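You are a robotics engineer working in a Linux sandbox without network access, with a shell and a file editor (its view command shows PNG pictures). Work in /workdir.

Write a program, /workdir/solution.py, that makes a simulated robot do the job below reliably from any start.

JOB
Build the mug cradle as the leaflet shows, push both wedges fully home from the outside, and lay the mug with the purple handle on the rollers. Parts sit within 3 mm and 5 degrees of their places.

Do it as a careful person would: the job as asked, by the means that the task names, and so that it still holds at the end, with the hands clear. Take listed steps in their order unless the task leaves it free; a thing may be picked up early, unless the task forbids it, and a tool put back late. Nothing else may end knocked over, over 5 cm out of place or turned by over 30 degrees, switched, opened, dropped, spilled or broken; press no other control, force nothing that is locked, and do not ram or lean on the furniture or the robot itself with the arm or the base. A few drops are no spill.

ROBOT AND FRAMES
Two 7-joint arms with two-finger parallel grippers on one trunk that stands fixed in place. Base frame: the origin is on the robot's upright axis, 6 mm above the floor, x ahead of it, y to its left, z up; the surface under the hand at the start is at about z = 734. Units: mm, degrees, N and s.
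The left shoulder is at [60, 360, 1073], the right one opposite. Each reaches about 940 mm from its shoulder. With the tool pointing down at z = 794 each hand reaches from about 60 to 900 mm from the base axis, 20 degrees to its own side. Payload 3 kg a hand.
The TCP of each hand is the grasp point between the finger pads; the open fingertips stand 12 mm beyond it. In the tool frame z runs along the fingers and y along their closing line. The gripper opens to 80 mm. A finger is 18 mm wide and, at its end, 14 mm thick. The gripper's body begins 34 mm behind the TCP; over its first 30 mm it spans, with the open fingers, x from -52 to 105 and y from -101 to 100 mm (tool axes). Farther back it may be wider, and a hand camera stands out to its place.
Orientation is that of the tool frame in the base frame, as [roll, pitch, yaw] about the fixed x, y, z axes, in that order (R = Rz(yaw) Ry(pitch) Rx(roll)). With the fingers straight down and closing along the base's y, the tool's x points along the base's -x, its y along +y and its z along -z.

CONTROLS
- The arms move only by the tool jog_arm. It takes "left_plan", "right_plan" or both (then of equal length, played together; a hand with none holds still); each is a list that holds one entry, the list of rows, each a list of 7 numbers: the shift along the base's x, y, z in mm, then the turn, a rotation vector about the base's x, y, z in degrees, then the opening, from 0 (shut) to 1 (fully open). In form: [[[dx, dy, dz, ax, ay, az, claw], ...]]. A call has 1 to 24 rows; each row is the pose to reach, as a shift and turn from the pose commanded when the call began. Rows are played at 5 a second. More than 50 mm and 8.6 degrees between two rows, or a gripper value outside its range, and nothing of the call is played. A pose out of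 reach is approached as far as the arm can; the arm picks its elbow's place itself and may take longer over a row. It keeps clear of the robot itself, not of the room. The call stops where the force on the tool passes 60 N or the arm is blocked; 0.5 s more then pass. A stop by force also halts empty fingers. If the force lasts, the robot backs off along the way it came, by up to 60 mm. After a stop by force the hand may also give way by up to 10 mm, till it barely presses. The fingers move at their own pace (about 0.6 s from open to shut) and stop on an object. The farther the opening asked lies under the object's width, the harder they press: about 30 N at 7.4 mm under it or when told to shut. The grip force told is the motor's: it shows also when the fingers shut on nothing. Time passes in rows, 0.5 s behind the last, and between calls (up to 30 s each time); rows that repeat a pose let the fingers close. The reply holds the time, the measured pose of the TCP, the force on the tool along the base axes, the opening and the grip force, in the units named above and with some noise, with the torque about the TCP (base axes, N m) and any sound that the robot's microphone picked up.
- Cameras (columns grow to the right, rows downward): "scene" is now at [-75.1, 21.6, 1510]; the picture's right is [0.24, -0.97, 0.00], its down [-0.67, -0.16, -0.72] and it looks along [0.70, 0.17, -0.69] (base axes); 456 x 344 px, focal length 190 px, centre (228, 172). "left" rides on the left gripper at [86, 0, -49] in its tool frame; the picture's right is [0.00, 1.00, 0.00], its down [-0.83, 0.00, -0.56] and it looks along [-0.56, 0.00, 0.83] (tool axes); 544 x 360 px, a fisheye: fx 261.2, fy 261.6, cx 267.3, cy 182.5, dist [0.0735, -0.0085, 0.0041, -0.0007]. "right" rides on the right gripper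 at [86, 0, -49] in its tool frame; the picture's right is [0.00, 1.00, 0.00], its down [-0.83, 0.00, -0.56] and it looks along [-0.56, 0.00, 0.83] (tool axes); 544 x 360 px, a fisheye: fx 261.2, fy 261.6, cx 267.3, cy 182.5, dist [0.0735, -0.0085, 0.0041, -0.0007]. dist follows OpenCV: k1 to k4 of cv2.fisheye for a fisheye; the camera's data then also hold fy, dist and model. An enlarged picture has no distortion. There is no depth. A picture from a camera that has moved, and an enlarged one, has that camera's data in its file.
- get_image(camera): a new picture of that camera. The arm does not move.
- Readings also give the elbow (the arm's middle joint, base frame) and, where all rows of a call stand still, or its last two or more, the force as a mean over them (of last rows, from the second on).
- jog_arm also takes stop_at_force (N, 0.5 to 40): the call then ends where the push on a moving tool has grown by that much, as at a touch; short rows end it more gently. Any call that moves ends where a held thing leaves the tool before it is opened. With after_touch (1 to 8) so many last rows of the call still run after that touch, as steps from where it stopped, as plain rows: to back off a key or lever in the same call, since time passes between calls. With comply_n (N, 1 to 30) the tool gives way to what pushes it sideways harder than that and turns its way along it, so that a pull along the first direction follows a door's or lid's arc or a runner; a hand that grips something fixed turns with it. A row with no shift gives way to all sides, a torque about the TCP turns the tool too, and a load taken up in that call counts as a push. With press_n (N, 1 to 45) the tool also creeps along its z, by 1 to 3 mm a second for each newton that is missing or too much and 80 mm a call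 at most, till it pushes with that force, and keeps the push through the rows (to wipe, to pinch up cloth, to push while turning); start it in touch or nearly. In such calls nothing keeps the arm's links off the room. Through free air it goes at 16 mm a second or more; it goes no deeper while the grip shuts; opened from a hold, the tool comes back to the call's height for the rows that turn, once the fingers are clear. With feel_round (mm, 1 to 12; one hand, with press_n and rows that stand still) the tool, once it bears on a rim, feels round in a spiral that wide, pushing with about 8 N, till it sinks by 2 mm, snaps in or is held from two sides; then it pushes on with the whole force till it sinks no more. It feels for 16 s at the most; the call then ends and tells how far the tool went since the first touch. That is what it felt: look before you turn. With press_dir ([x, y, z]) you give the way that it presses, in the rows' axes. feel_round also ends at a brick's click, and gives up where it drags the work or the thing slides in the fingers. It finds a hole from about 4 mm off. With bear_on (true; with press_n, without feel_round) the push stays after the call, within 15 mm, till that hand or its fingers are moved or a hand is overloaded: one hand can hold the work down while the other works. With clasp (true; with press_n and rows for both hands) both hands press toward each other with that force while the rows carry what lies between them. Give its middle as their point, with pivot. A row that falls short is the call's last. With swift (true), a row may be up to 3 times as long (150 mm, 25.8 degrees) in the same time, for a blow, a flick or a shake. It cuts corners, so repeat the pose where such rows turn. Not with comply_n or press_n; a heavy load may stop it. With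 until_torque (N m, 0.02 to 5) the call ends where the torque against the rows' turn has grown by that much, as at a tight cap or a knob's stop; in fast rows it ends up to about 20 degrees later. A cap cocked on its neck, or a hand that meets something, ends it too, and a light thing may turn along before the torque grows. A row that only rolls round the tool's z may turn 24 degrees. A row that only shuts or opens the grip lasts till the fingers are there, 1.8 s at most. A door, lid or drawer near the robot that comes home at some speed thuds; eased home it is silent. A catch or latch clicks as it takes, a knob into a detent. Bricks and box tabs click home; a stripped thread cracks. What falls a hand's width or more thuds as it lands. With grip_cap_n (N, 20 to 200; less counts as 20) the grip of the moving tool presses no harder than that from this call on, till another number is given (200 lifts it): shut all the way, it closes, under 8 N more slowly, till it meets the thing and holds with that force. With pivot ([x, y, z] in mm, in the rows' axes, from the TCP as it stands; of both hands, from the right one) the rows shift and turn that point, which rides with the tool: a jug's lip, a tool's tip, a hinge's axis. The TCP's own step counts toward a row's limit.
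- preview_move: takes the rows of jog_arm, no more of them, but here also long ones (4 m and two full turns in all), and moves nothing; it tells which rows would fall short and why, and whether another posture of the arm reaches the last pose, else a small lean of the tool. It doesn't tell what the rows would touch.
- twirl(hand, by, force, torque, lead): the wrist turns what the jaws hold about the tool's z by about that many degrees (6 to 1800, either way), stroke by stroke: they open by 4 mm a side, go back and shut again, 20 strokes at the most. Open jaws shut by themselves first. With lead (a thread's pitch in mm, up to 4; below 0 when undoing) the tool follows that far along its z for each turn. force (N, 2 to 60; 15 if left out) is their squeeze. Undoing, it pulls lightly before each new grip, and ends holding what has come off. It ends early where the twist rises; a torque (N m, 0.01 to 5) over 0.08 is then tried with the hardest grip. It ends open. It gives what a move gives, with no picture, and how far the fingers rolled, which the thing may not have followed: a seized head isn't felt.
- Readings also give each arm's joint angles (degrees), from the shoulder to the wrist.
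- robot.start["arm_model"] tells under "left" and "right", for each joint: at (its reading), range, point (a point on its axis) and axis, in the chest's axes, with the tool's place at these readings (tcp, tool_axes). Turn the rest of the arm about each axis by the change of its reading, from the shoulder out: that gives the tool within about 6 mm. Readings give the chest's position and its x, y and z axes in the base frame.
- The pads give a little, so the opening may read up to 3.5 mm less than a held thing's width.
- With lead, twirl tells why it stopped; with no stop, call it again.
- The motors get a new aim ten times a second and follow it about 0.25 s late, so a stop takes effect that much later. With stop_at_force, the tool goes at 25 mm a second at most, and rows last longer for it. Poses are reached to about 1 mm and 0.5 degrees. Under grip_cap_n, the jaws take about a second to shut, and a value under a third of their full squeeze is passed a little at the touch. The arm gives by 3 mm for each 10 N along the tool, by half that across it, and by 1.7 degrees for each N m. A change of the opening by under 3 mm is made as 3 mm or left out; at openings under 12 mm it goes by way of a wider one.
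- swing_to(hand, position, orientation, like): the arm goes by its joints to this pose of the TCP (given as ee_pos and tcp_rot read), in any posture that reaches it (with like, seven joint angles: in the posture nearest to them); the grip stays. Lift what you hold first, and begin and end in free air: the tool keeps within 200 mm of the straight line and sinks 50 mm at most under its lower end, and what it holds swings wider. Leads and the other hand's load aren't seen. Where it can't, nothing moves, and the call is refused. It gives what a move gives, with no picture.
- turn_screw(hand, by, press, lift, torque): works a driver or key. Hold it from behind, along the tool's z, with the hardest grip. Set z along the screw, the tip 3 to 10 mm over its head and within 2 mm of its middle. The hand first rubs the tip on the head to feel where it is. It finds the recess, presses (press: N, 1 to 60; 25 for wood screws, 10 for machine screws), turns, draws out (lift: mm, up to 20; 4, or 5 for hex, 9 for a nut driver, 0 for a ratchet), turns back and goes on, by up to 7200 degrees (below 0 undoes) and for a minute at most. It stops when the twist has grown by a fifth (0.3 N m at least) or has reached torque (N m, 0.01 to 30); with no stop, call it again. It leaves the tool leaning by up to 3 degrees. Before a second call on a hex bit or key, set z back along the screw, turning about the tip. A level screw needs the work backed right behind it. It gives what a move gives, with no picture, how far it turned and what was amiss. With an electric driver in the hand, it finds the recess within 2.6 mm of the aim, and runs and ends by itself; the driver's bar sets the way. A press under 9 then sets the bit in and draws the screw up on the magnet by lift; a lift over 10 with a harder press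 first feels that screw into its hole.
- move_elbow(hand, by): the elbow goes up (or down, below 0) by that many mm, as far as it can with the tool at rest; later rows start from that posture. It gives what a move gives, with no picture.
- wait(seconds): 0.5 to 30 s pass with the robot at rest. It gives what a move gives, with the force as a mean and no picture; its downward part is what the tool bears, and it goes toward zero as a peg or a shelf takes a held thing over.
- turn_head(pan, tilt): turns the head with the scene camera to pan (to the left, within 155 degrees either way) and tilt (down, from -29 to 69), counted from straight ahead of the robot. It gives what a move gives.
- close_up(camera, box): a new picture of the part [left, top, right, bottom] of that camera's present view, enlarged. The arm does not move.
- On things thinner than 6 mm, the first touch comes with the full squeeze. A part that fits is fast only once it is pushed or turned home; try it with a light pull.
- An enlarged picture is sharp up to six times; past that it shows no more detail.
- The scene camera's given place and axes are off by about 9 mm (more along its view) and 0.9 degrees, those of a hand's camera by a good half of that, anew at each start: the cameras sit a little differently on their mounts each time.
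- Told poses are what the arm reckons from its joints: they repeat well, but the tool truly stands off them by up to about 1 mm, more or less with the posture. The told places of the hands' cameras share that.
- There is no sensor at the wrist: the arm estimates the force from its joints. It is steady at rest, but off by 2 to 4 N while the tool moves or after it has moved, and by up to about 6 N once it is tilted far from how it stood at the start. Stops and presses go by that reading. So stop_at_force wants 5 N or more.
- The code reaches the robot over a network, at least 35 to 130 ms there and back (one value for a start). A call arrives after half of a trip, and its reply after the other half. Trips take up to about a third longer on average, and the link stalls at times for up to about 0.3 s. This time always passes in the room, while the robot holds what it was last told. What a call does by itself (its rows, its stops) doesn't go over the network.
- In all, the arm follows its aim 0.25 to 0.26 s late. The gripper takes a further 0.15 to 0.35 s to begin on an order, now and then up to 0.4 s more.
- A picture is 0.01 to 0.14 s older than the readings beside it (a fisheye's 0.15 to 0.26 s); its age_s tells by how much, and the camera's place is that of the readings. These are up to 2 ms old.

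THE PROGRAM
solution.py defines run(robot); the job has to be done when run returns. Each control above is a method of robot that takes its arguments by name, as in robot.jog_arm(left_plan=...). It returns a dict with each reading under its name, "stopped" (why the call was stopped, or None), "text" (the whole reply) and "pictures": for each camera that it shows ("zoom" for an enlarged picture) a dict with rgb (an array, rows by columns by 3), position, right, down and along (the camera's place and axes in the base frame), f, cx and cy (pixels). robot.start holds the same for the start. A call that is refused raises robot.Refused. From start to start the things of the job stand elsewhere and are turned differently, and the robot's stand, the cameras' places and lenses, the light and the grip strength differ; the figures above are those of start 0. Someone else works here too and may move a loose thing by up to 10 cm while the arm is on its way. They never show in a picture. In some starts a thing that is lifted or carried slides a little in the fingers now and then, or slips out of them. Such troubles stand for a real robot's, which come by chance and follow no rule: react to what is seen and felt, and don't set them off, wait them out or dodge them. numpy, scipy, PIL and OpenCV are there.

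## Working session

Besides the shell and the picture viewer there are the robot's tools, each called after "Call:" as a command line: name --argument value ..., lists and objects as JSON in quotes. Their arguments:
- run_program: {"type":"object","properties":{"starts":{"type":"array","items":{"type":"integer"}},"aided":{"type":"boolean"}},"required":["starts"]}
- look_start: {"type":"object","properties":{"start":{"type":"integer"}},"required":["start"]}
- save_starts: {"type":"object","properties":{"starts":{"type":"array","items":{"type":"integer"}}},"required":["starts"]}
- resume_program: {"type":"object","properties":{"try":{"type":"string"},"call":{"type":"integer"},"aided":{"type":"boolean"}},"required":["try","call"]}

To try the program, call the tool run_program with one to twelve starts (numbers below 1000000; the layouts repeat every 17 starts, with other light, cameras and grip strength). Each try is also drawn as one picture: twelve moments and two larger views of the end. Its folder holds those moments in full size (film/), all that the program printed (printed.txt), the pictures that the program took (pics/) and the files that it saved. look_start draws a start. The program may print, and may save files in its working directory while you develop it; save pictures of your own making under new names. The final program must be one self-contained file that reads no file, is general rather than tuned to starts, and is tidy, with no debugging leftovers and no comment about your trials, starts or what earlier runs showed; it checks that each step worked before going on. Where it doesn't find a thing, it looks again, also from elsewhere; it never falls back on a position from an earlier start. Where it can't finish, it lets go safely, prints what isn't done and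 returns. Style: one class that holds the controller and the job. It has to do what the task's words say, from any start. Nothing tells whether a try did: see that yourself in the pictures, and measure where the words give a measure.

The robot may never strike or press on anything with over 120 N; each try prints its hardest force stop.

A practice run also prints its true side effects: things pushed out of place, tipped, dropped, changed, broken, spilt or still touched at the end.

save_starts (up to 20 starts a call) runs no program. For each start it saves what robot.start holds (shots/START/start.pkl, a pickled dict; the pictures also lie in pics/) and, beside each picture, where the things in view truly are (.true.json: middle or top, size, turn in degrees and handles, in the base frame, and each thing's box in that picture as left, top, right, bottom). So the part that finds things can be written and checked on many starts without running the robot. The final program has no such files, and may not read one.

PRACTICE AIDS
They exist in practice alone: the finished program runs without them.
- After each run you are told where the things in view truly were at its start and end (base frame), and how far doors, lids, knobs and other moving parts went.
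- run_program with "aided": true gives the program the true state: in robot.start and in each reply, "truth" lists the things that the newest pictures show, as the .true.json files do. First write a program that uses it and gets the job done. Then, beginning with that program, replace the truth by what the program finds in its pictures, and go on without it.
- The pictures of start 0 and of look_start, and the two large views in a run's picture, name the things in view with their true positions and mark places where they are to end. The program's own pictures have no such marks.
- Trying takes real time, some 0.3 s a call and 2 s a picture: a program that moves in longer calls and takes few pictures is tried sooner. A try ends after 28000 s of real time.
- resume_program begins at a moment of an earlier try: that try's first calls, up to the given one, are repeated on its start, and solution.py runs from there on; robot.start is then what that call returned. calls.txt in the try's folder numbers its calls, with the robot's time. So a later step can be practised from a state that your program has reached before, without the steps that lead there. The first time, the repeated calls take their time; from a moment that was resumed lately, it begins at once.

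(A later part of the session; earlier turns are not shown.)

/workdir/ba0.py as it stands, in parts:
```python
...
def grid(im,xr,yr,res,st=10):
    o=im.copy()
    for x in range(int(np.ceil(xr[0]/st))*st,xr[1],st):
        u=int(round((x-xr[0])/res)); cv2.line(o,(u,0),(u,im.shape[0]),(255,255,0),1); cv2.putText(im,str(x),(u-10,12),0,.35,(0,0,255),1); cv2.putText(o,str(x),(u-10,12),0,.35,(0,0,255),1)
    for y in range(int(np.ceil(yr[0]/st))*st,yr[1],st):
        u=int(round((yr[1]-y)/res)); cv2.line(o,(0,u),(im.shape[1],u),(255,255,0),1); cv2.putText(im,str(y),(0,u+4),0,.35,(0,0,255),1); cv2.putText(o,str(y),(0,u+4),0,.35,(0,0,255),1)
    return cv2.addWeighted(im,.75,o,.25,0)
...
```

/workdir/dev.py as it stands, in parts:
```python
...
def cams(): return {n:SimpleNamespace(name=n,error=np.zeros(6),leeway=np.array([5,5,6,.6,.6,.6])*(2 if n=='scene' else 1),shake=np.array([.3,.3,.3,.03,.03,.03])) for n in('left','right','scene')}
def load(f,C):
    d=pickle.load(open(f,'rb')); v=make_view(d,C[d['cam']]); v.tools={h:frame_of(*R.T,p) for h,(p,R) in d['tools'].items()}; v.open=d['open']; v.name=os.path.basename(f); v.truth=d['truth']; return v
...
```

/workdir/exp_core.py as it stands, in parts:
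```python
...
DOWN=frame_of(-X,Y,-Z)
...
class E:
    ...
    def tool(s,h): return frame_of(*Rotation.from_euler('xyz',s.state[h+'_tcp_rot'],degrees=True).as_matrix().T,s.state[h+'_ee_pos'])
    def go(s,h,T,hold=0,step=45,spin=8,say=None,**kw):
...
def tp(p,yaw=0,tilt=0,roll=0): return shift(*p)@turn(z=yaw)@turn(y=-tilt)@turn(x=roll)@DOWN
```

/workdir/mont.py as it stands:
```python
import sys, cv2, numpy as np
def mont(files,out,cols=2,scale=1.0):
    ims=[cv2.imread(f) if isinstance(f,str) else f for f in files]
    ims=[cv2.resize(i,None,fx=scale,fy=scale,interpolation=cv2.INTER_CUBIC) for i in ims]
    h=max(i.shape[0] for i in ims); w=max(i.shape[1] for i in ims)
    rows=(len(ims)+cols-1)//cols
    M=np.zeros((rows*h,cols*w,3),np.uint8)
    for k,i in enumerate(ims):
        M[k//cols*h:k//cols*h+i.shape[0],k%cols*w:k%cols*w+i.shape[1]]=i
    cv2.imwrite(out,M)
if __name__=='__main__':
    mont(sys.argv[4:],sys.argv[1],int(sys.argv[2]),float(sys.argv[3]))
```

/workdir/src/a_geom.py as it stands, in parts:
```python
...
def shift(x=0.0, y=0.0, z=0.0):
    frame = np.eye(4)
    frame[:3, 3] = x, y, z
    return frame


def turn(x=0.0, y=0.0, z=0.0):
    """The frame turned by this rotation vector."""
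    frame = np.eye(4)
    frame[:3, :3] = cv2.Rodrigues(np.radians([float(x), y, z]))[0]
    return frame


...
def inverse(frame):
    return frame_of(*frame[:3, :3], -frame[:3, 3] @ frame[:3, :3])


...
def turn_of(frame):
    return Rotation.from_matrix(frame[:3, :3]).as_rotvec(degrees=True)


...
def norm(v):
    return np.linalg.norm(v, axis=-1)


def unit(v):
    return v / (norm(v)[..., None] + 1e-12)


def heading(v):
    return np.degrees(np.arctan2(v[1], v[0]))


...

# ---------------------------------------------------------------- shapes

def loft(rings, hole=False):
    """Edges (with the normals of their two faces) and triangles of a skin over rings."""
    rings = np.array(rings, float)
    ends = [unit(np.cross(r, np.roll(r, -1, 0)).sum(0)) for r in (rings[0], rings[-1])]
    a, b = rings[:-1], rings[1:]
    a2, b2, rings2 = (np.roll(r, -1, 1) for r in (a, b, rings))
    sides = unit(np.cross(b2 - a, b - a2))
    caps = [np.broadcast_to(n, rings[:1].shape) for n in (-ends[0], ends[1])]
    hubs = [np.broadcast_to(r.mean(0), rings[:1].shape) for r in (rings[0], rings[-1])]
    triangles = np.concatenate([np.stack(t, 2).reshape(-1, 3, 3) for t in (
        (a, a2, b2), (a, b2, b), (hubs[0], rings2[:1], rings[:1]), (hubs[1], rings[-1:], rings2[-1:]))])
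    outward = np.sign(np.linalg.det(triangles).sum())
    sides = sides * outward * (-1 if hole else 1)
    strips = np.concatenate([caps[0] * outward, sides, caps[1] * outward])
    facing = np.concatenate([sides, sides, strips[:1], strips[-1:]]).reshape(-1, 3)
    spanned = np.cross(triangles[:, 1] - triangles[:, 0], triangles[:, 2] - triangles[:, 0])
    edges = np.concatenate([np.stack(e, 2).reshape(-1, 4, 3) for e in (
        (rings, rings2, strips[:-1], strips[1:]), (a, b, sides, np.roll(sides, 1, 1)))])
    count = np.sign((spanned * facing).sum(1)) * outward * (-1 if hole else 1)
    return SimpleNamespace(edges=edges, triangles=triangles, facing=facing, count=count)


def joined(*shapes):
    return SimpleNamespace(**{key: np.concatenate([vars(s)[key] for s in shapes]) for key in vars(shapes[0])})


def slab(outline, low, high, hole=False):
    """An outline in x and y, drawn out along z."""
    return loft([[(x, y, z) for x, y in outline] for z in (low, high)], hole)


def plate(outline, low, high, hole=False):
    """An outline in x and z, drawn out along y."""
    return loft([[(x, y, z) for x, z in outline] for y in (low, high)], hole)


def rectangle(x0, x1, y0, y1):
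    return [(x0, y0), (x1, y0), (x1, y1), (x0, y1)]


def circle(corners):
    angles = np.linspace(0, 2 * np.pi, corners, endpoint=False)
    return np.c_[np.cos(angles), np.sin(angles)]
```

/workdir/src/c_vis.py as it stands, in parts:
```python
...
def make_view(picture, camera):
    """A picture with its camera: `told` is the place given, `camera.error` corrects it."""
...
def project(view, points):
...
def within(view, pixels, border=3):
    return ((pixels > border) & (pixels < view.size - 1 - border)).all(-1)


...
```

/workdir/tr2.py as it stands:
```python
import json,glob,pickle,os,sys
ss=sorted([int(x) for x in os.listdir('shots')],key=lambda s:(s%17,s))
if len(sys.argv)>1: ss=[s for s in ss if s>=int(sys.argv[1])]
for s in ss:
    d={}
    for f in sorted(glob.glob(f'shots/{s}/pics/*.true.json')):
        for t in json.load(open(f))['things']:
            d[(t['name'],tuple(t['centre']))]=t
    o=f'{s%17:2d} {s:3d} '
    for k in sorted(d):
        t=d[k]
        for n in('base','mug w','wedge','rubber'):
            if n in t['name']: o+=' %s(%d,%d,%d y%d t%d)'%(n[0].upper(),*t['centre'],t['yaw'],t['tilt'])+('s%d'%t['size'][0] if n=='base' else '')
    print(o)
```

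View /tmp/m.png

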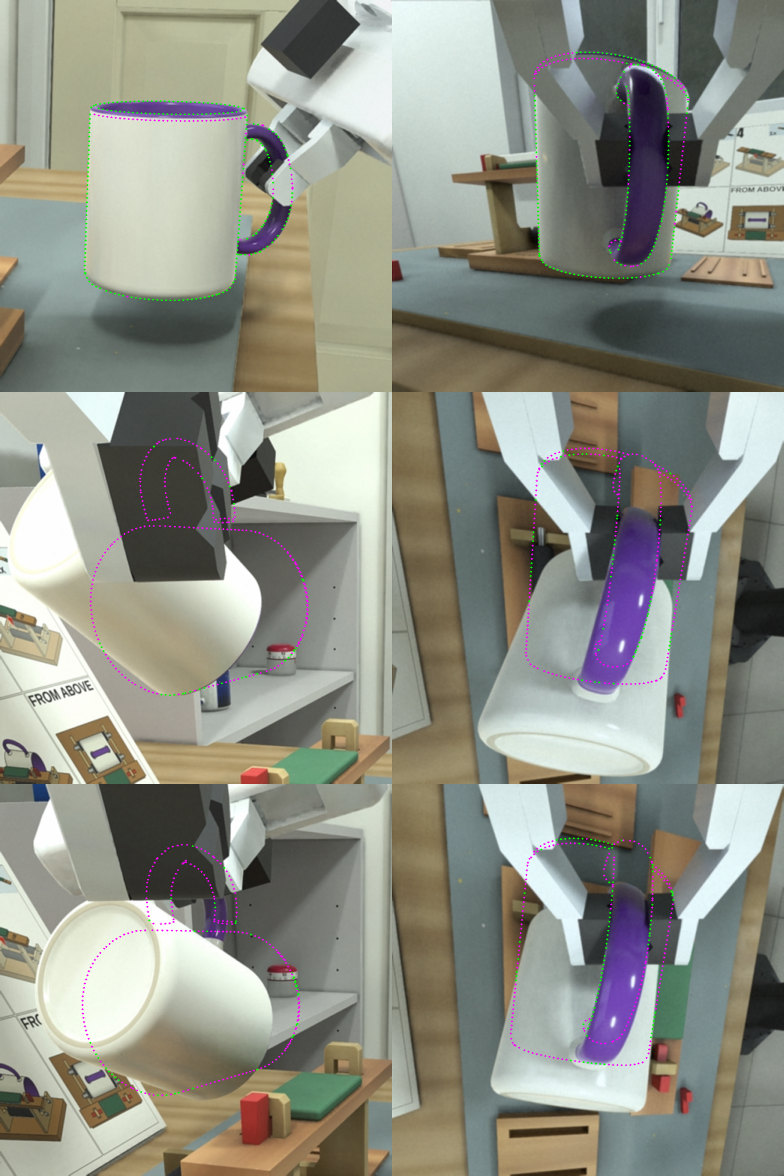

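```bash
cd /workdir && python3 -c "
import pickle,numpy as np
st=pickle.load(open('shots/0/start.pkl','rb'))
print([k for k in st])
am=st['arm_model']
for h in am:
    print(h)
    for k,v in am[h].items():
        if k=='joints':
            for j in v: print('  ',j)
        else: print('  ',k,v)
for s in range(17):
    st=pickle.load(open(f'shots/{s}/start.pkl','rb')); print(s,st['left_ee_pos'],st['left_tcp_rot'],st['right_ee_pos'],st['right_tcp_rot'],st['chest position'])
print(st['text'])
"; python3 tr2.py | awk '$2<17'
```

```text
['stopped', 'text', 'clock', 'left_ee_pos', 'left_tcp_rot', 'left_ft_force', 'left_ft_torque', 'left_opening', 'left_grip_force', 'left_joint angles', 'left_elbow', 'right_ee_pos', 'right_tcp_rot', 'right_ft_force', 'right_ft_torque', 'right_opening', 'right_grip_force', 'right_joint angles', 'right_elbow', 'chest position', 'chest axes', 'head pan, tilt', 'pictures', 'arm_model']
left
   at [-4.98, -3.2, 0.19, 129.29, 0.02, 53.91, -4.81]
   range [[-164.0, 164.0], [-99.0, 99.0], [-164.0, 164.0], [6.0, 174.0], [-164.0, 164.0], [-33.0, 179.0], [-209.0, 119.0]]
   point [[60.0, 360.0, 0.0], [60.0, 360.0, 0.0], [42.4, 358.5, 315.5], [124.5, 365.3, 320.1], [482.2, 395.4, 160.6], [482.2, 395.4, 160.6], [569.9, 402.7, 53.6]]
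   axis [[0.0, 0.0, -1.0], [-0.0869, 0.9962, 0.0], [0.0556, 0.0048, -0.9984], [-0.0835, 0.9965, 0.0002], [-0.8053, -0.0676, 0.589], [-0.0838, 0.9965, -0.0001], [0.0, 0.0001, 1.0]]
   slides [False, False, False, False, False, False, False]
   tcp [569.9, 402.7, -46.4]
   tool_axes [[-1.0, 0.0001, 0.0], [0.0001, 1.0, -0.0001], [0.0, -0.0001, -1.0]]
right
   at [13.42, 4.09, 4.92, 110.22, -0.44, 65.71, 18.4]
   range [[-164.0, 164.0], [-99.0, 99.0], [-164.0, 164.0], [6.0, 174.0], [-164.0, 164.0], [-33.0, 179.0], [-209.0, 119.0]]
   point [[60.0, -360.0, 0.0], [60.0, -360.0, 0.0], [81.9, -354.8, 315.2], [160.0, -328.9, 309.3], [524.3, -207.6, 226.6], [524.3, -207.6, 226.6], [607.8, -179.8, 119.6]]
   axis [[0.0, 0.0, 1.0], [-0.2321, 0.9727, 0.0], [0.0693, 0.0165, 0.9975], [-0.3145, 0.9492, 0.0061], [0.8644, 0.289, -0.4113], [-0.3175, 0.9483, -0.0009], [0.0002, -0.0009, -1.0]]
   slides [False, False, False, False, False, False, False]
   tcp [607.8, -179.9, 19.6]
   tool_axes [[-1.0, -0.0019, -0.0002], [-0.0019, 1.0, -0.0009], [0.0002, -0.0009, -1.0]]
0 [570.0, 402.6, 1026.6] [180.0, 0.0, 180.0] [607.7, -180.2, 1092.5] [-179.9, 0.0, -179.9] [0.1, -0.1, 1073.0]
1 [575.0, 336.0, 993.4] [180.0, 0.0, -180.0] [523.8, -123.7, 1040.1] [-180.0, 0.0, -180.0] [0.1, -0.1, 1073.0]
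2 [565.2, 223.0, 1006.0] [-180.0, 0.0, -180.0] [531.3, -300.1, 1015.3] [-179.9, 0.0, -179.9] [-0.1, -0.0, 1073.0]
3 [473.5, 232.8, 1100.1] [-180.0, 0.0, -180.0] [610.1, -218.3, 1030.5] [180.0, 0.0, -180.0] [-0.1, -0.1, 1073.1]
4 [458.7, 294.7, 1091.3] [180.0, 0.0, -180.0] [480.5, -66.5, 1044.1] [-180.0, 0.0, 180.0] [0.3, 0.1, 1072.9]
5 [520.1, 185.5, 1069.8] [179.9, -0.1, -179.9] [612.4, -276.3, 1041.2] [179.9, 0.1, -179.9] [0.1, 0.1, 1073.0]
6 [448.6, 255.2, 1034.4] [180.0, 0.0, -180.0] [596.0, -136.2, 1053.9] [179.9, 0.0, 179.9] [-0.3, -0.2, 1073.0]
7 [551.2, 266.6, 1069.2] [180.0, 0.1, 180.0] [539.5, -264.1, 1054.9] [180.0, 0.0, 180.0] [0.1, 0.1, 1073.0]
8 [468.9, 225.5, 995.6] [180.0, 0.0, -179.9] [609.5, -275.0, 1082.7] [-179.9, 0.0, 180.0] [0.1, -0.0, 1073.0]
9 [309.6, 697.8, 996.2] [180.0, 0.0, -179.9] [479.5, -72.0, 1022.7] [-180.0, 0.0, -180.0] [-0.1, -0.2, 1073.1]
10 [581.5, 361.6, 1014.6] [-180.0, 0.0, 179.9] [614.8, -183.7, 1100.6] [180.0, 0.0, -180.0] [0.1, 0.1, 1072.9]
11 [576.1, 248.6, 1050.1] [179.9, -0.1, 179.9] [543.6, -203.8, 1097.6] [180.0, 0.0, -180.0] [0.0, 0.1, 1072.9]
12 [504.9, 272.0, 1065.9] [-179.9, 0.0, -179.8] [593.1, -191.7, 1048.1] [180.0, 0.0, -179.9] [-0.0, -0.2, 1073.0]
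13 [581.6, 356.8, 997.5] [180.0, 0.0, -179.9] [516.1, -94.8, 1025.5] [-180.0, 0.1, -179.9] [-0.1, -0.1, 1072.9]
14 [536.0, 316.1, 1019.0] [180.0, 0.0, 180.0] [662.2, -193.6, 1086.7] [-179.9, 0.0, 179.9] [-0.1, 0.1, 1073.1]
15 [592.6, 290.5, 1009.9] [-180.0, 0.0, 179.9] [575.6, -164.5, 997.4] [-180.0, -0.1, 179.9] [-0.1, -0.0, 1073.1]
16 [636.5, 279.3, 1023.1] [180.0, 0.0, 180.0] [575.4, -241.7, 1058.8] [-179.9, 0.0, 180.0] [-0.1, 0.1, 1073.1]
clock: 0.0
left_ee_pos: [636.5, 279.3, 1023.1]
left_tcp_rot: [180.0, 0.0, 180.0]
left_ft_force: [0.0, 0.0, 0.0]
left_ft_torque: [0.0, 0.0, 0.0]
left_opening: 80.2
left_grip_force: 0.0
left_joint angles: [5.7, 8.5, 2.4, 115.0, -0.5, 56.5, 8.3]
left_elbow: [187.1, 343.8, 1372.8]
right_ee_pos: [575.4, -241.7, 1058.8]
right_tcp_rot: [-179.9, 0.0, 180.0]
right_ft_force: [0.0, 0.0, 0.0]
right_ft_torque: [0.0, 0.0, 0.0]
right_opening: 80.2
right_grip_force: 0.0
right_joint angles: [6.7, -2.5, 6.2, 123.4, 0.2, 59.1, 12.8]
right_elbow: [126.9, -342.9, 1392.1]
chest position: [-0.1, 0.1, 1073.1]
chest axes: [[1.0, 0.0001, 0.0], [-0.0001, 1.0, 0.0], [0.0, 0.0, 1.0]]
head pan, tilt: [5.5, 41.4]
 0   0  M(668,436,793 y4 t0) B(756,75,756 y-86 t0)s205 W(598,203,756 y-76 t0) W(627,324,756 y-119 t0) R(788,-86,762 y4 t0) R(792,-138,762 y4 t0)
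 1   1  M(699,390,793 y-115 t0) B(765,65,755 y-88 t0)s207 W(562,-24,752 y-157 t31) W(617,295,756 y179 t0) R(792,-83,761 y2 t3) R(807,-143,761 y-177 t31)
 2   2  M(710,300,803 y-114 t0) B(779,-58,765 y-92 t0)s209 W(565,-85,747 y74 t90) W(816,-330,765 y-105 t0) R(794,-263,771 y-2 t0) R(796,-210,771 y-2 t0)
 3   3  M(750,431,794 y-100 t12) B(766,6,769 y-93 t0)s196 W(551,-152,769 y-41 t0) W(571,185,769 y-131 t0) R(781,-144,775 y-3 t1) R(838,-240,771 y-7 t0)
 4   4  M(848,489,795 y127 t0) W(579,-75,739 y121 t90) W(689,375,757 y67 t0) R(814,-32,763 y7 t0) R(820,-84,763 y7 t0)
 5   5  M(692,341,794 y71 t0) B(748,-11,758 y-89 t0)s198 W(534,97,747 y80 t0) W(662,-222,759 y-3 t0) R(771,-158,764 y1 t2) R(772,-214,764 y1 t2)
 6   6  M(678,382,788 y-57 t0) B(804,69,751 y-89 t0)s203 W(629,216,752 y77 t0) W(663,-112,752 y-63 t0) R(827,-143,758 y1 t0) R(827,-88,758 y1 t0)
 7   7  M(792,341,788 y169 t0) W(682,-278,752 y-76 t0) W(723,236,752 y-67 t0) R(806,-226,757 y-6 t4) R(812,-167,757 y-6 t4)
 8   8  M(848,310,794 y24 t0) B(755,-31,756 y-91 t0)s210 W(646,122,757 y31 t0) W(714,-313,757 y12 t0) R(774,-241,762 y-1 t2) R(774,-181,762 y-1 t2)
 9   9  M(637,371,794 y-15 t0) B(779,85,757 y-86 t0)s201 W(591,-103,758 y-9 t0) W(757,353,758 y17 t0) R(812,-62,763 y4 t0) R(816,-116,763 y4 t0)
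10  10  M(846,378,806 y68 t0) B(816,27,768 y-89 t0)s208 W(597,88,757 y-99 t0) W(601,221,763 y-37 t27) R(840,-182,774 y1 t0) R(878,-128,775 y-172 t23)
11  11  M(798,395,804 y24 t0) B(776,47,768 y-86 t0)s195 W(564,-68,752 y-114 t90) W(587,-10,769 y161 t0) R(807,-112,774 y4 t0) R(810,-165,774 y4 t0)
12  12  M(690,419,804 y176 t0) B(795,95,768 y-83 t0)s198 W(613,294,769 y76 t0) W(638,-135,769 y99 t0) R(841,-110,774 y7 t4) R(917,-147,770 y-171 t0)
13  13  M(782,505,801 y-133 t0) B(830,134,763 y-85 t0)s208 W(617,182,758 y50 t27) W(664,-38,764 y-171 t0) R(866,-21,769 y5 t3) R(872,-79,769 y5 t3)
14  14  M(754,408,793 y99 t0) B(747,30,756 y-90 t0)s204 W(675,-250,757 y-119 t0) W(737,156,757 y170 t0) R(769,-186,762 y0 t0) R(769,-134,762 y0 t0)
15  15  M(720,341,799 y-153 t0) B(769,23,764 y-92 t0)s195 W(669,-252,764 y-179 t0) W(670,176,764 y-81 t0) R(782,-192,770 y-2 t1) R(784,-137,770 y-2 t1)
16  16  M(706,318,801 y-103 t0) B(824,3,765 y-91 t0)s201 W(729,158,766 y97 t0) W(814,-257,766 y-36 t0) R(841,-218,771 y-1 t4) R(842,-158,771 y-1 t4)
```

```bash
cd /workdir && cat > tr3.py <<'EOF'
import json,glob,numpy as np
np.set_printoptions(precision=1,suppress=True,linewidth=200)
def truths(s):
    d={}
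    for f in sorted(glob.glob(f'/workdir/shots/{s}/pics/*.true.json')):
        for t in json.load(open(f))['things']: d[(t['name'],tuple(t['centre']))]=t
    return [d[k] for k in sorted(d)]
if __name__=='__main__':
  for s in range(36):
    T=truths(s); b=[t for t in T if t['name']=='cradle base']
    if not b: continue
    b=b[0]; a=np.radians(b['yaw']+90); R=np.array([[np.cos(a),np.sin(a),0],[-np.sin(a),np.cos(a),0],[0,0,1]]); k=b['size'][0]/205
    o=f'{s:2d} k={k:.3f}'
    for t in T:
        if any(n in t['name'] for n in('board','block','roller rest','leaflet')): o+=f" {t['name'][-5:]}{np.int32(R@(np.array(t['centre'])-b['centre']))}{np.int32(np.array(t['size'])/k+.5)}{t['yaw']-b['yaw']:.0f}"
    if s<17 or 'aflet' in o: print(o)
EOF
python3 tr3.py; python3 - <<'EOF'
import sys; sys.path.insert(0,'/workdir')
from mont import *
mont([cv2.imread(f'/workdir/shots/{s}/pics/000_{h}.png')[::-1,::-1] for s,h in((1,'right'),(2,'right'),(4,'right'),(10,'left'),(10,'right'),(14,'left'),(20,'left'),(29,'right'),(30,'left'))],'/tmp/m.png',3,1.1)
EOF
```

```text
 0 k=1.000 board[-36   0 -16][793 324  12]0  rest[  20 -188   -6][ 83 143   7]0 block[ 30 198  -2][ 98 117  16]0
 1 k=1.010 board[-35   0 -16][748 321  12]0  rest[  21 -178   -6][ 96 141   7]0 block[ 31 189  -2][ 97 117  16]0
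 2 k=1.020 board[-35   0 -16][733 317  12]0  rest[  22 -177   -7][ 84 137   7]0 block[ 30 186  -2][ 97 117  16]0
 3 k=0.956 board[-37   0 -15][779 354  13]0  rest[  23 -177   -6][ 94 151   7]0
 5 k=0.966 board[-35   0 -15][765 336  12]0  rest[  20 -175   -6][ 93 155   7]0 block[ 32 184  -2][ 97 117  16]0
 6 k=0.990 board[-36   0 -15][783 328  11]0  rest[  19 -184   -6][ 90 143   7]0
 8 k=1.024 board[-34   0 -16][739 308  12]0  rest[  22 -179   -6][ 94 139   7]0 block[ 29 189  -2][ 98 117  16]0
 9 k=0.980 board[-37   0 -15][754 344  12]0  rest[  22 -176   -6][ 89 145   7]0
10 k=1.015 board[-35   0 -15][756 321  11]0  rest[  20 -182   -6][ 86 146   6]0 block[ 32 191  -2][ 98 117  16]0
11 k=0.951 board[-36   0 -15][831 339  12]0  rest[  19 -187   -5][ 90 167   7]0 block[ 31 197  -1][ 98 117  16]0
12 k=0.966 board[-36   0 -15][778 335  12]0  rest[  21 -178   -6][ 98 163   6]0 block[ 31 187  -1][ 97 117  16]0
13 k=1.015 board[-34   0 -15][771 311  12]0  rest[  22 -185   -7][ 93 154   6]0 block[ 29 195  -2][ 98 117  16]0
14 k=0.995 board[-36   0 -15][802 326  12]0  rest[  22 -190   -6][ 84 140   7]0 block[ 31 199  -2][ 97 118  16]0
15 k=0.951 board[-35   0 -15][825 336  12]0  rest[  20 -186   -6][ 93 165   7]0 block[ 31 196  -2][ 98 118  16]0
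16 k=0.980 board[-37   0 -15][816 338  12]0  rest[  21 -190   -6][ 98 159   7]0 block[ 31 199  -2][ 98 117  15]0
```

View /tmp/m.png

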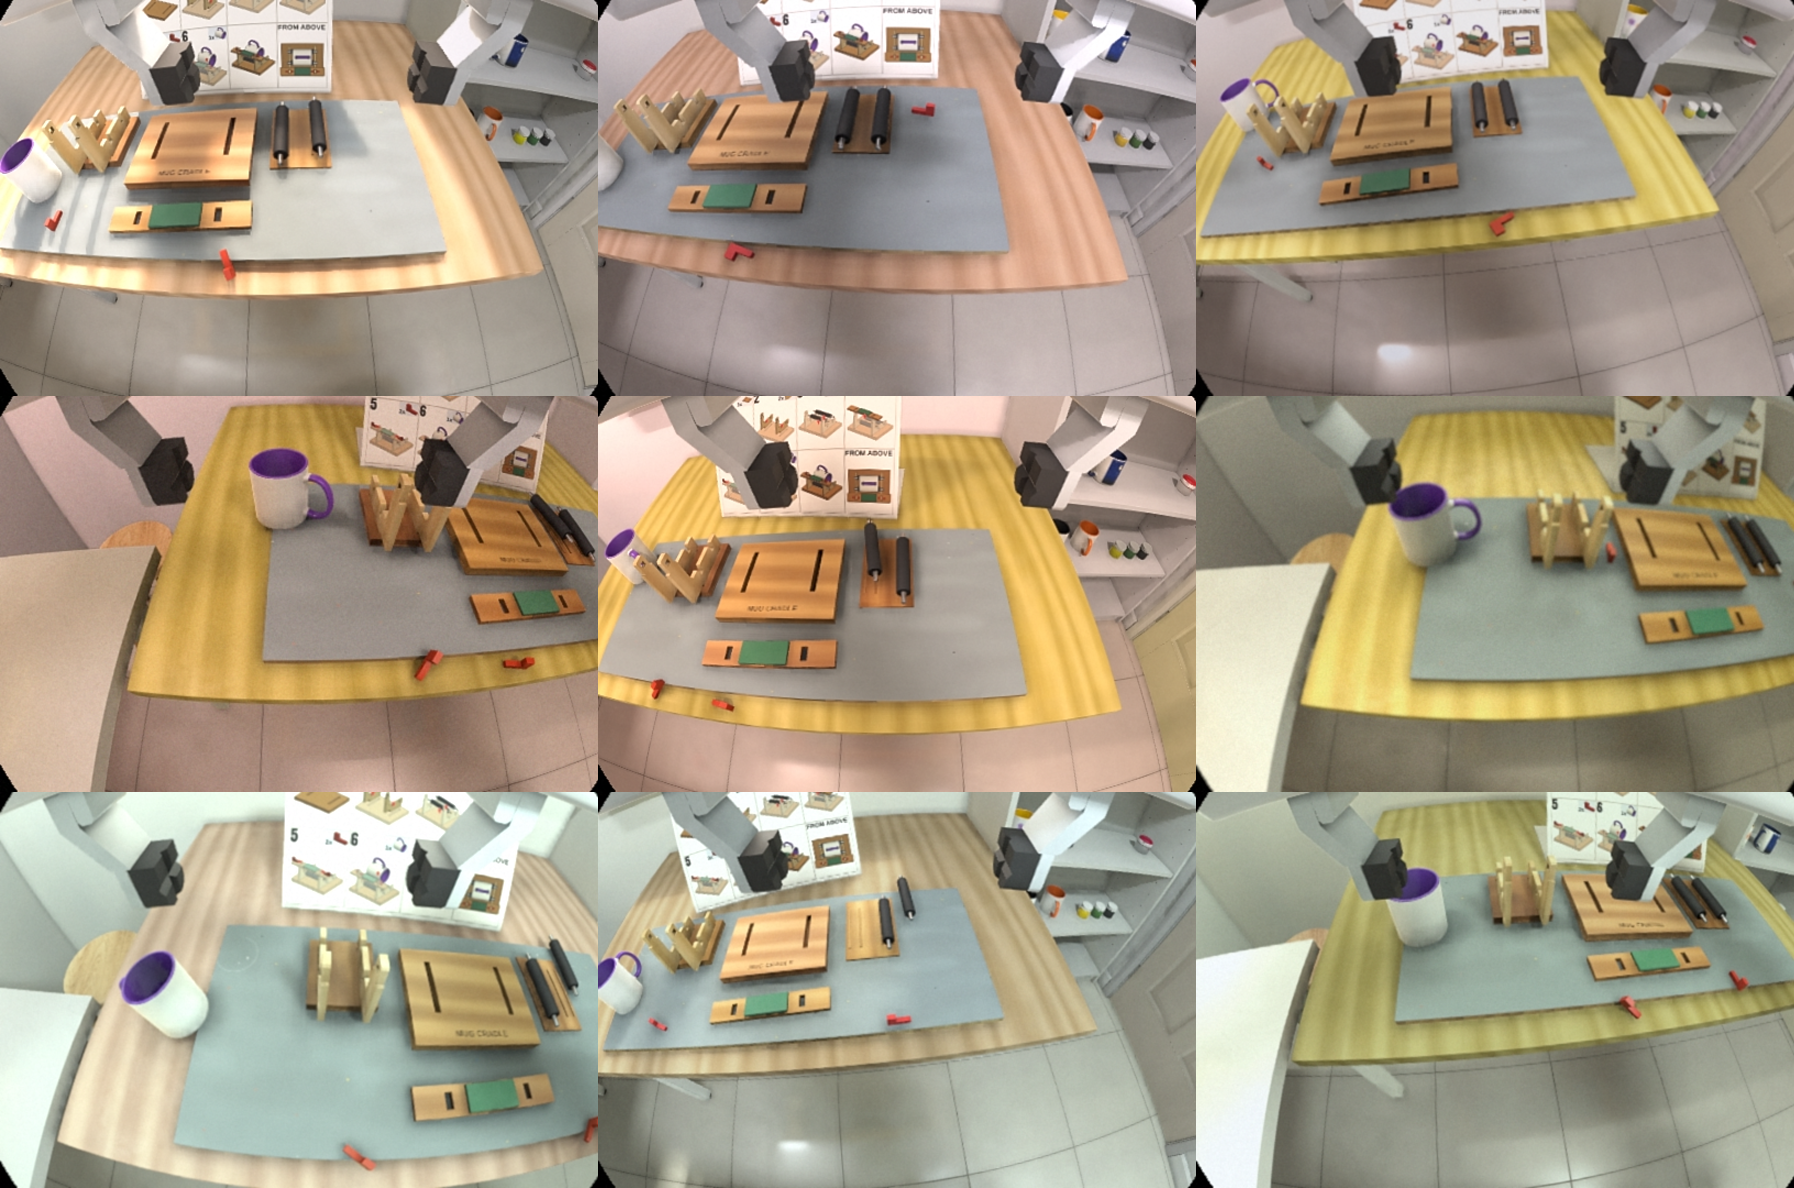

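```bash
cd /workdir && cat > col.py <<'EOF'
from dev import *
from tr3 import truths
import json
for s in range(17):
    T=truths(s); b=[t for t in T if t['name']=='cradle base']
    if b:
        k=b[0]['size'][0]/205; print(s,round(k,3),{t['name'][-5:]:list(map(int,np.array(t['size'])/k+.5)) for t in T if t['tilt']<2 and any(n in t['name'] for n in('base','cheek','rubber','hand rest','purple'))})
D={}
for s in range(36):
    T=truths(s); st=pickle.load(open(f'shots/{s}/start.pkl','rb')); C=cams()
    for h in('left','right'):
        v=make_view(st['pictures'][h],C[h]); rgb=v.rgb+4
        L=np.dstack([np.log(rgb[...,0]/rgb[...,1]),np.log(rgb[...,2]/rgb[...,1]),rgb.max(2)])
        def patch(p,r):
            u=project(v,np.array(p,float))
            if not within(v,u,r+12) or (u[1]>235 and (70<u[0]<190 or 345<u[0]<465)): return None
            u=np.int32(u); return L[u[1]-r:u[1]+r+1,u[0]-r:u[0]+r+1].reshape(-1,3)
        for t in json.load(open(f'shots/{s}/pics/000_{h}.true.json'))['things']:
            c=np.array(t['centre']); n=t['name']
            def add(name,P,key=None,m=12):
                if P is None: return
                if key is not None: P=P[np.argsort(-(P@key))[:m]]
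                D.setdefault(name,[]).append(np.median(P,0))
            if 'wedge' in n: add('wedge',patch(c,12),np.array([1,.8,0]),30)
            if 'hand rest' in n: add('pad',patch(c,8),np.array([-1,0,0]),60)
            if 'base' in n: add('base',patch(c,14)); add('board',patch(c+[-130,150,-10],8)); add('board',patch(c+[-130,-150,-10],8)); add('table',patch(c+[0,-470,-22],8)); add('table',patch(c+[-130,450,-22],5))
            if 'rubber' in n: add('roller',patch(c,8),np.array([0,0,-1]),100)
            if 'purple' in n: add('purple',patch(c+[0,0,47],25),np.array([.5,1,0]),200)
for n in D: print(n,len(D[n]),'\n',np.percentile(D[n],[0,5,50,95,100],axis=0).T)
im=np.full((700,900,3),255,np.uint8)
for n,c in zip(D,[(0,0,255),(0,160,0),(0,120,200),(128,128,128),(0,200,200),(0,0,0),(200,0,150)]):
    c={'wedge':(0,0,255),'pad':(0,160,0),'base':(0,120,200),'board':(160,160,160),'table':(0,220,220),'roller':(0,0,0),'purple':(200,0,150)}[n]
    for p in D[n]: cv2.circle(im,(int(350+p[0]*300),int(300-p[1]*250)),3,c,-1)
cv2.line(im,(350,0),(350,700),0); cv2.line(im,(0,300),(900,300),0); cv2.imwrite('/tmp/m.png',im)
EOF
python3 col.py
```

```text
0 1.0 {'andle': [121, 80, 94], ' base': [205, 161, 19], 'cheek': [9, 139, 121], ' rest': [218, 41, 15], 'oller': [148, 23, 23]}
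1 1.01 {'andle': [121, 80, 93], ' base': [205, 160, 20], 'cheek': [9, 139, 121], ' rest': [218, 41, 15]}
2 1.02 {'andle': [122, 80, 93], ' base': [205, 161, 20], 'cheek': [9, 138, 121], ' rest': [219, 41, 15], 'oller': [148, 24, 24]}
3 0.956 {' base': [205, 161, 20], 'cheek': [8, 139, 121], ' rest': [219, 41, 15], 'oller': [149, 23, 23]}
5 0.966 {'andle': [121, 80, 94], ' base': [205, 162, 20], 'cheek': [8, 139, 121], ' rest': [218, 41, 14]}
6 0.99 {'andle': [121, 80, 94], ' base': [205, 161, 19], 'cheek': [9, 138, 121], ' rest': [218, 41, 14], 'oller': [148, 23, 23]}
8 1.024 {'andle': [121, 80, 94], ' base': [205, 161, 20], 'cheek': [9, 139, 121], ' rest': [219, 41, 15]}
9 0.98 {'andle': [121, 81, 94], ' base': [205, 161, 19], 'cheek': [9, 139, 121], ' rest': [219, 41, 14], 'oller': [149, 23, 23]}
10 1.015 {'andle': [121, 80, 94], ' base': [205, 161, 20], 'cheek': [9, 138, 121], ' rest': [219, 41, 15], 'oller': [148, 24, 24]}
11 0.951 {'andle': [121, 80, 94], ' base': [205, 161, 19], 'cheek': [8, 139, 121], ' rest': [219, 41, 15], 'oller': [148, 23, 23]}
12 0.966 {'andle': [121, 80, 93], ' base': [205, 160, 20], 'cheek': [8, 139, 121], ' rest': [218, 41, 14], 'oller': [148, 24, 24]}
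13 1.015 {'andle': [121, 80, 94], ' base': [205, 161, 20], 'cheek': [9, 138, 121], ' rest': [219, 41, 15]}
14 0.995 {'andle': [122, 80, 93], ' base': [205, 162, 19], 'cheek': [9, 139, 122], ' rest': [219, 41, 15], 'oller': [149, 23, 23]}
15 0.951 {'andle': [122, 80, 94], ' base': [205, 162, 20], 'cheek': [8, 139, 121], ' rest': [220, 41, 15], 'oller': [148, 23, 23]}
16 0.98 {'andle': [121, 80, 94], ' base': [205, 161, 19], 'cheek': [9, 139, 121], ' rest': [218, 41, 14]}
roller 119 
 [[-0.1 -0.1  0.1  0.2  0.2]
 [-0.2 -0.2 -0.1  0.   0.1]
 [23.1 35.4 53.5 84.5 94.8]]
wedge 118 
 [[  0.4   0.6   0.9   1.1   1.2]
 [ -0.6  -0.4  -0.2   0.1   0.9]
 [ 87.9 117.  156.4 220.5 236.4]]
pad 71 
 [[ -0.6  -0.5  -0.4  -0.3  -0.2]
 [ -0.4  -0.4  -0.3  -0.2  -0.2]
 [ 96.4 109.3 140.7 182.1 208.6]]
purple 27 
 [[  0.4   0.5   0.7   1.    1.2]
 [  0.7   0.9   1.1   1.6   1.8]
 [ 45.4  48.1  85.7 117.5 128. ]]
base 46 
 [[  0.1   0.2   0.3   0.4   0.4]
 [ -0.6  -0.6  -0.4  -0.3  -0.2]
 [148.  158.6 205.6 258.3 258.6]]
board 114 
 [[ -0.2  -0.1  -0.    0.1   0.1]
 [ -0.2  -0.1  -0.    0.1   0.1]
 [ 95.  118.6 171.1 227.7 243.5]]
table 61 
 [[  0.    0.1   0.2   0.3   0.3]
 [ -0.7  -0.7  -0.4  -0.1  -0.1]
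 [136.5 156.2 211.7 258.5 258.6]]
```

View /tmp/m.png

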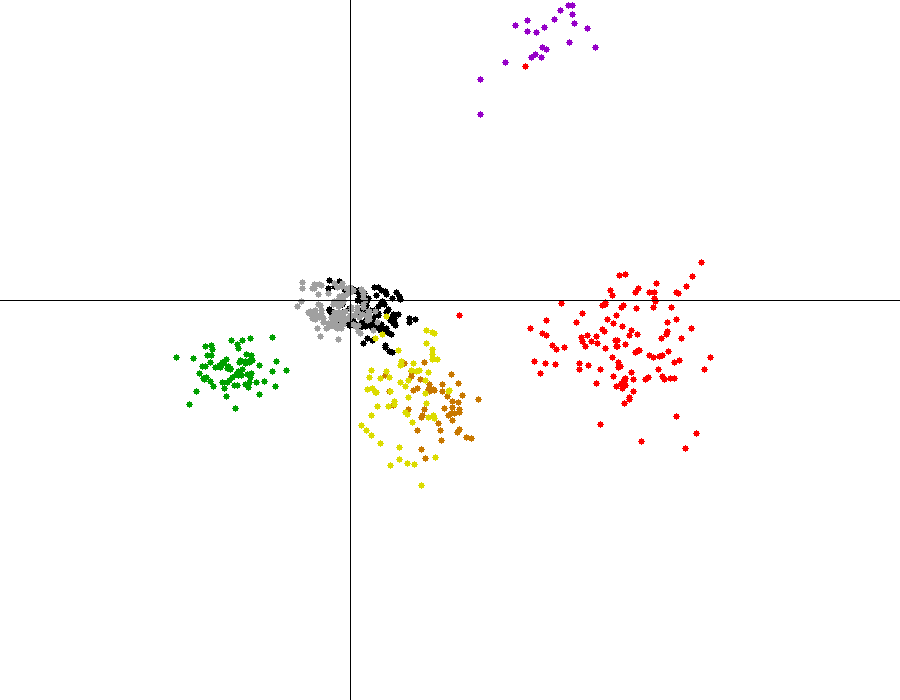

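```bash
cd /workdir && mkdir -p old && cp -r src old/src0 && python3 - <<'EOF'
import re
a=open('src/a_geom.py').read()
a=a.replace('''# ---------------------------------------------------------------- shapes

def loft(rings, hole=False):''','''def grid(*axes):
    return np.stack(np.meshgrid(*axes, indexing="ij"), -1).reshape(-1, len(axes)).astype(float)


def span(half, step):
    """Evenly spaced numbers from -half to half, zero among them."""
    return np.linspace(-half, half, 2 * int(np.ceil(half / step)) + 1)


# ---------------------------------------------------------------- shapes

WOOD, RED, GREEN, PURPLE, BLACK, WHITE = range(6)


def loft(rings, hole=False):''')
a=a.replace('''    return SimpleNamespace(edges=edges, triangles=triangles, facing=facing, count=count)
''','''    return SimpleNamespace(edges=edges, colours=np.full(len(edges), WOOD), triangles=triangles, facing=facing,
                           count=count)


def painted(shape, colours):
    shape.colours[:] = colours
    return shape
''')
a+='''def box(x0, x1, y0, y1, z0, z1):
    return slab(rectangle(x0, x1, y0, y1), z0, z1)


def cloud(shape, spacing):
    """Points all over a shape's skin, about `spacing` apart."""
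    points = [np.linspace(a, b, int(norm(b - a) / spacing) + 2) for a, b in shape.edges[:, :2]]
    for corners in shape.triangles:
        steps = np.linspace(0, 1, int(1.5 * norm(corners - np.roll(corners, 1, 0)).max() / spacing) + 2)
        shares = grid(steps, steps)
        points.append(corners[0] + shares[shares.sum(1) <= 1] @ (corners[1:] - corners[0]))
    points = np.concatenate(points)
    return points[np.unique(np.round(points / spacing), axis=0, return_index=True)[1]]


'''
open('src/a_geom.py','w').write(a)
EOF
cat > src/b_shapes.py <<'EOF'
# The kit at its nominal size; the size of the kit at hand is measured as one common scale.
# Base: origin in the middle of its top, x toward the back.  Cheek: origin in the middle of its tab,
# level with its shoulders, the post toward -x.  Roller: along x.  Hand rest: origin under its middle,
# long side along y.  Wedge: origin under the front of its head, tip toward x.  Mug: handle toward x.
BOARD_THICK, BASE_HEIGHT, SLOT_X, SLOT_Y = 12.0, 19.2, 12.2, 62.6
CHEEK_HALF, TAB_HALF, TAB_DEPTH, POST_X, POST_TOP, LEDGE = 4.35, 43.9, 13.9, -69.35, 107.0, 79.55
NOTCH_X, NOTCH_FLOOR, CHEEK_BACK, EYELET_Z = 27.35, 13.0, 28.8, 93.6
ROLLER_RADIUS, ROLLER_HALF, AXLE_RADIUS, AXLE_HALF = 11.7, 55.2, 3.9, 74.0
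REST_THICK, TONGUE = 8.7, 8.05
MUG_RADIUS, MUG_HEIGHT = 40.1, 94.2
HANDLE_PATH = [(44, 17.4), (50, 16.1), (56, 15.5), (61.4, 16.5), (66.5, 19.3), (72, 24.8), (76, 32), (77.5, 40),
               (77.2, 48), (75.3, 57.5), (71.9, 66.2), (68.9, 71.2), (65.1, 75.2), (59, 78.9), (52, 80.1), (45, 78.8)]


def base_shape():
    slots = [slab(rectangle(SLOT_X - 44.45, SLOT_X + 44.45, y - 4.75, y + 4.75), -BASE_HEIGHT, 0, hole=True)
             for y in (SLOT_Y, -SLOT_Y)]
    return joined(box(-80.5, 80.5, -102.5, 102.5, -BASE_HEIGHT, 0), *slots)


def cheek_shape():
    def mirrored(middle, half):
        return [(middle + x, z) for x, z in half] + [(middle - x, z) for x, z in half[::-1]]
    notch = [(6.75, CHEEK_BACK), (4.55, 23.6), (4.55, NOTCH_FLOOR)]
    post = [(14.6, LEDGE), (10.7, LEDGE), (10.7, 104.2), (8.25, POST_TOP)]
    tab = [(-TAB_HALF, 0), (-TAB_HALF, 2 - TAB_DEPTH), (1.5 - TAB_HALF, -TAB_DEPTH)]
    profile = [(POST_X - 14.6, 0), *mirrored(0, tab), (54.5, 0), (54.5, CHEEK_BACK), *mirrored(NOTCH_X, notch),
               *mirrored(-NOTCH_X, notch), (POST_X + 18.5, CHEEK_BACK), (POST_X + 14.6, CHEEK_BACK + 4),
               *mirrored(POST_X, post)]
    eyelet = rectangle(POST_X - 4.8, POST_X + 4.8, EYELET_Z - 4.9, EYELET_Z + 4.9)
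    return joined(plate(profile, -CHEEK_HALF, CHEEK_HALF), plate(eyelet, -CHEEK_HALF, CHEEK_HALF, hole=True))


def rod_shape(radius, half):
    return painted(loft([np.c_[np.full(32, x), circle(32) * radius] for x in (-half, half)]), BLACK)


def rest_shape():
    holes = [slab(rectangle(-11.4, 11.4, y - 5.15, y + 5.15), 0, REST_THICK, hole=True) for y in (SLOT_Y, -SLOT_Y)]
    return joined(box(-20.5, 20.5, -109.25, 109.25, 0, REST_THICK), *holes,
                  painted(box(-18.2, 18.2, -38.8, 38.8, REST_THICK, 13.9), GREEN))


def wedge_shape():
    return painted(plate([(-13.5, 0), (22.6, 0), (23.4, 1.5), (23.4, 6.35), (20.5, TONGUE), (0, TONGUE), (0, 20.2),
                          (-13.5, 20.2)], -TONGUE / 2, TONGUE / 2), RED)


def mug_shape():
    r, h = MUG_RADIUS, MUG_HEIGHT
    profile = [(r - 5.5, 0), (r - 1.7, 1.7), (r, 5.5), (r, h - 2.2), (r - 0.65, h - 0.65), (r - 2, h),
               (r - 3.1, h - 0.65), (r - 3.75, h - 2.2), (r - 3.75, 14), (r - 5.5, 9.5), (r - 10, 8)]
    body = loft([np.c_[circle(36) * radius, np.full(36, z)] for radius, z in profile])
    path, section = np.array(HANDLE_PATH), circle(12) * [4.2, 6.5]
    handle = loft([np.c_[x + section[:, 0] * dz, section[:, 1], z - section[:, 0] * dx]
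                   for (x, z), (dx, dz) in zip(path, unit(np.gradient(path, axis=0)))])
    on_lip = body.edges[:, :2, 2].min(1) > h - 3
    return joined(painted(body, np.where(on_lip, PURPLE, WHITE)), painted(handle, PURPLE))


def finger_shape(side):
    """A finger in the tool's axes, from its gripping face."""
    return loft([[(x, side * y, z) for x, y in rectangle(-half, half, 0, thick)]
                 for z, half, thick in ((12, 8.75, 14), (-6, 8.75, 15), (-20, 10.5, 24), (-34, 10.5, 26))])


def hand_shape():
    """The gripper's body, its camera, the box opposite and the flange."""
    return joined(box(-20, 20, -101, 101, -105, -34), box(75, 107, -13, 13, -77, -45),
                  box(20, 90, -8, 8, -110, -77), box(-52, -20, -16, 16, -82, -45), slab(circle(12) * 46, -260, -100))


def pad_shape(side):
    """The outline of a finger's pad as its hand's camera sees it, from the pad's gripping face."""
    lines = np.array([[(8.75, 9.9, -5), (8.75, 9.98, 7.5)], [(8.75, 1.5, 9.5), (8.75, 9, 9.5)],
                      [(-8.75, 1.5, -5.93), (-8.75, 8, -6.09)], [(-7, 8.95, -6), (6, 8.85, -6)],
                      [(-8.75, 0.56, -5.5), (-8.75, 0.45, 0)]]) * [1, side, 1]
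    pad = box(-7, 7, 2 * side, 7 * side, -4, 6)
    pad.edges, pad.colours = np.array([[*line, X, -X] for line in lines]), np.full(len(lines), BLACK)
    return pad


EOF
cat > solution.py <<'EOF'
import sys; sys.path.insert(0,'/workdir')
from exp_core import *
def run(robot):
    e=E(robot); L,R='left','right'
    for k in e.C: e.C[k].error=np.zeros(6)
    def full(h,tag,box=None):
        r=robot.close_up(camera=h,box=box) if box else robot.get_image(camera=h); e.n+=1
        d=dict(r['pictures']['zoom' if box else h],cam=h,tools={h:(e.tool(h)[:3,3],e.tool(h)[:3,:3]) for h in('left','right')},open={h:e.state[h+'_opening'] for h in('left','right')},truth=r.get('truth'))
        print(tag,box,d['rgb'].shape,d['f'],d['cx'],d['cy'],d.get('age_s'))
        pickle.dump(d,open(f'v{e.n:03d}_{tag}.pkl','wb'))
    e.go(R,tp([600,-230,1060],0,-4)); e.go(L,tp([600,230,1060],0,-4))
    for b in([0,0,544,360],[60,40,484,360],[0,100,200,300],[200,100,300,150],[250,160,290,200],[70,240,190,360],[60,230,480,360]): full(L,'z',b)
    # reach model data
    rng=np.random.default_rng(0); out=[]
    for h,s in((L,1),(R,-1)):
        o=R if h==L else L
        e.go(o,tp([380,-s*560,1060],0,0)); e.go(h,tp([600,s*200,950],-s*45,0))
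        for i in range(170):
            p=[rng.uniform(550,880),s*rng.uniform(-130,450),rng.choice([760,800,900,950])]; yaw=s*rng.uniform(-215,125)+heading(np.array(p)-[60,s*360,0]); t=rng.choice([0,15,30,45,45,60]); d=rng.uniform(0,2*np.pi); sw=t*np.array([np.cos(d),np.sin(d),0])
            B=e.cmd[h]; rows=[]
            for u in np.linspace(0,1,13)[1:]:
                T=shift(*(B[:3,3]*(1-u)+u*np.array(p)))@turn(*(sw*u))@turn(z=-s*45*(1-u)+yaw*u)@DOWN
                rows.append([*map(float,T[:3,3]-B[:3,3]),*map(float,turn_of(T@inverse(B))),1.])
            if norm(T[:3,3]-207*T[:3,2]-[60,s*360,1073])>830: continue
            r=robot.preview_move(**{h+'_plan':[rows]}); out.append((h,T,yaw,t,r['text']))
    pickle.dump(out,open('prev.pkl','wb')); print(r)
EOF
```

```text
(no output)
```

Call:
run_program --starts '[0]' --aided true

```text
start 0: the program ran to its end; ended at 26 s after 279 calls; force stops 0; side effects: none; picture: runs/013_start0/film.png
truly, at the start (base frame, mm): cradle cheek middle [757.0, 303.0, 810.0], turned -86.0 degrees; rubber roller middle [788.0, -86.0, 762.0], turned 4.0 degrees; locking wedge middle [627.0, 324.0, 756.0], turned -119.0 degrees; cradle cheek middle [761.0, 245.0, 810.0], turned -86.0 degrees; rubber roller middle [792.0, -138.0, 762.0], turned 4.0 degrees; locking wedge middle [598.0, 203.0, 756.0], turned -76.0 degrees; hand rest middle [621.0, 66.0, 753.0], turned -84.0 degrees; blank mug with a purple handle middle [668.0, 436.0, 793.0], turned 4.0 degrees; slotted block middle [773.0, 275.0, 754.0], turned -86.0 degrees; roller rest middle [790.0, -112.0, 750.0], turned -86.0 degrees; cradle base middle [756.0, 75.0, 756.0], turned -86.0 degrees; cradle parts board middle [720.0, 72.0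, 740.0], turned -86.0 degrees
truly, at the end (base frame, mm): cradle cheek middle [757.0, 303.0, 810.0], turned -86.0 degrees; rubber roller middle [788.0, -86.0, 762.0], turned 4.0 degrees; locking wedge middle [627.0, 324.0, 756.0], turned -119.0 degrees; cradle cheek middle [761.0, 245.0, 810.0], turned -86.0 degrees; rubber roller middle [792.0, -138.0, 762.0], turned 4.0 degrees; locking wedge middle [598.0, 203.0, 756.0], turned -76.0 degrees; hand rest middle [621.0, 66.0, 753.0], turned -84.0 degrees; blank mug with a purple handle middle [668.0, 436.0, 793.0], turned 4.0 degrees; roller rest middle [790.0, -112.0, 750.0], turned -86.0 degrees; cradle parts board middle [720.0, 72.0, 740.0], turned -86.0 degrees; cradle base middle [756.0, 75.0, 756.0], turned -86.0 degrees
z [0, 0, 544, 360] (544, 544, 3) 126.8 271.8 271.8 0.184
z [60, 40, 484, 360] (544, 544, 3) 232.0 262.5 243.2 0.167
z [0, 100, 200, 300] (544, 544, 3) 418.4 653.6 224.7 0.16
z [200, 100, 300, 150] (544, 544, 3) 1364.8 367.5 582.0 0.187
z [250, 160, 290, 200] (544, 544, 3) 2029.4 251.0 291.2 0.18
z [70, 240, 190, 360] (544, 544, 3) 729.3 767.5 -156.1 0.173
z [60, 230, 480, 360] (544, 544, 3) 235.5 266.4 134.7 0.167
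{'stopped': None, 'text': 'every row is in reach', 'every row is in reach': '', 'truth': [{'name': 'cradle cheek', 'centre': [757.0, 303.0, 810.0], 'size': [9.0, 139.0, 121.0], 'yaw': -86.0, 'tilt': 0, 'foot_top_z': [750.0, 871.0]}, {'name': 'rubber roller', 'centre': [788.0, -86.0, 762.0], 'size': [148.0, 23.0, 23.0], 'yaw': 4.0, 'tilt': 0, 'foot_top_z': [751.0, 774.0]}, {'name': 'locking wedge', 'centre': [627.0, 324.0, 756.0], 'size': [37.0, 8.0, 20.0], 'yaw': -119.0, 'tilt': 0, 'foot_top_z': [746.0, 767.0]}, {'name': 'cradle cheek', 'centre': [761.0, 245.0, 810.0], 'size': [9.0, 139.0, 121.0], 'yaw': -86.0, 'tilt': 0, 'foot_top_z': [750.0, 871.0]}, {'name': 'rubber roller', 'centre': [792.0, -138.0, 762.0], 'size': [148.0, 23.0, 23.0], 'yaw': 4.0, 'tilt': 0, 'foot_top_z': [751.0, 774.0]}, {'name': 'locking wedge', 'centre': [598.0, 203.0, 756.0], 'size': [37.0, 8.0, 20.0], 'yaw': -76.0, 'tilt': 0, 'foot_top_z': [746.0, 767.0]}, {'name': 'hand rest', 'centre': [621.0, 66.0, 753.0], 'size': [218.0, 41.0, 15.0], 'yaw': -84.0, 'tilt': 0, 'foot_top_z': [746.0, 761.0]}, {'name': 'blank mug with a purple handle', 'centre': [668.0, 436.0, 793.0], 'size': [121.0, 80.0, 94.0], 'yaw': 4.0, 'tilt': 0, 'foot_top_z': [746.0, 840.0]}, {'name': 'roller rest', 'centre': [790.0, -112.0, 750.0], 'size': [83.0, 143.0, 7.0], 'yaw': -86.0, 'tilt': 0, 'foot_top_z': [746.0, 753.0]}, {'name': 'cradle parts board', 'centre': [720.0, 72.0, 740.0], 'size': [793.0, 324.0, 12.0], 'yaw': -86.0, 'tilt': 0, 'foot_top_z': [734.0, 746.0]}, {'name': 'cradle base', 'centre': [756.0, 75.0, 756.0], 'size': [205.0, 161.0, 19.0], 'yaw': -86.0, 'tilt': 0, 'foot_top_z': [746.0, 765.0]}], 'pictures': {}}
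```

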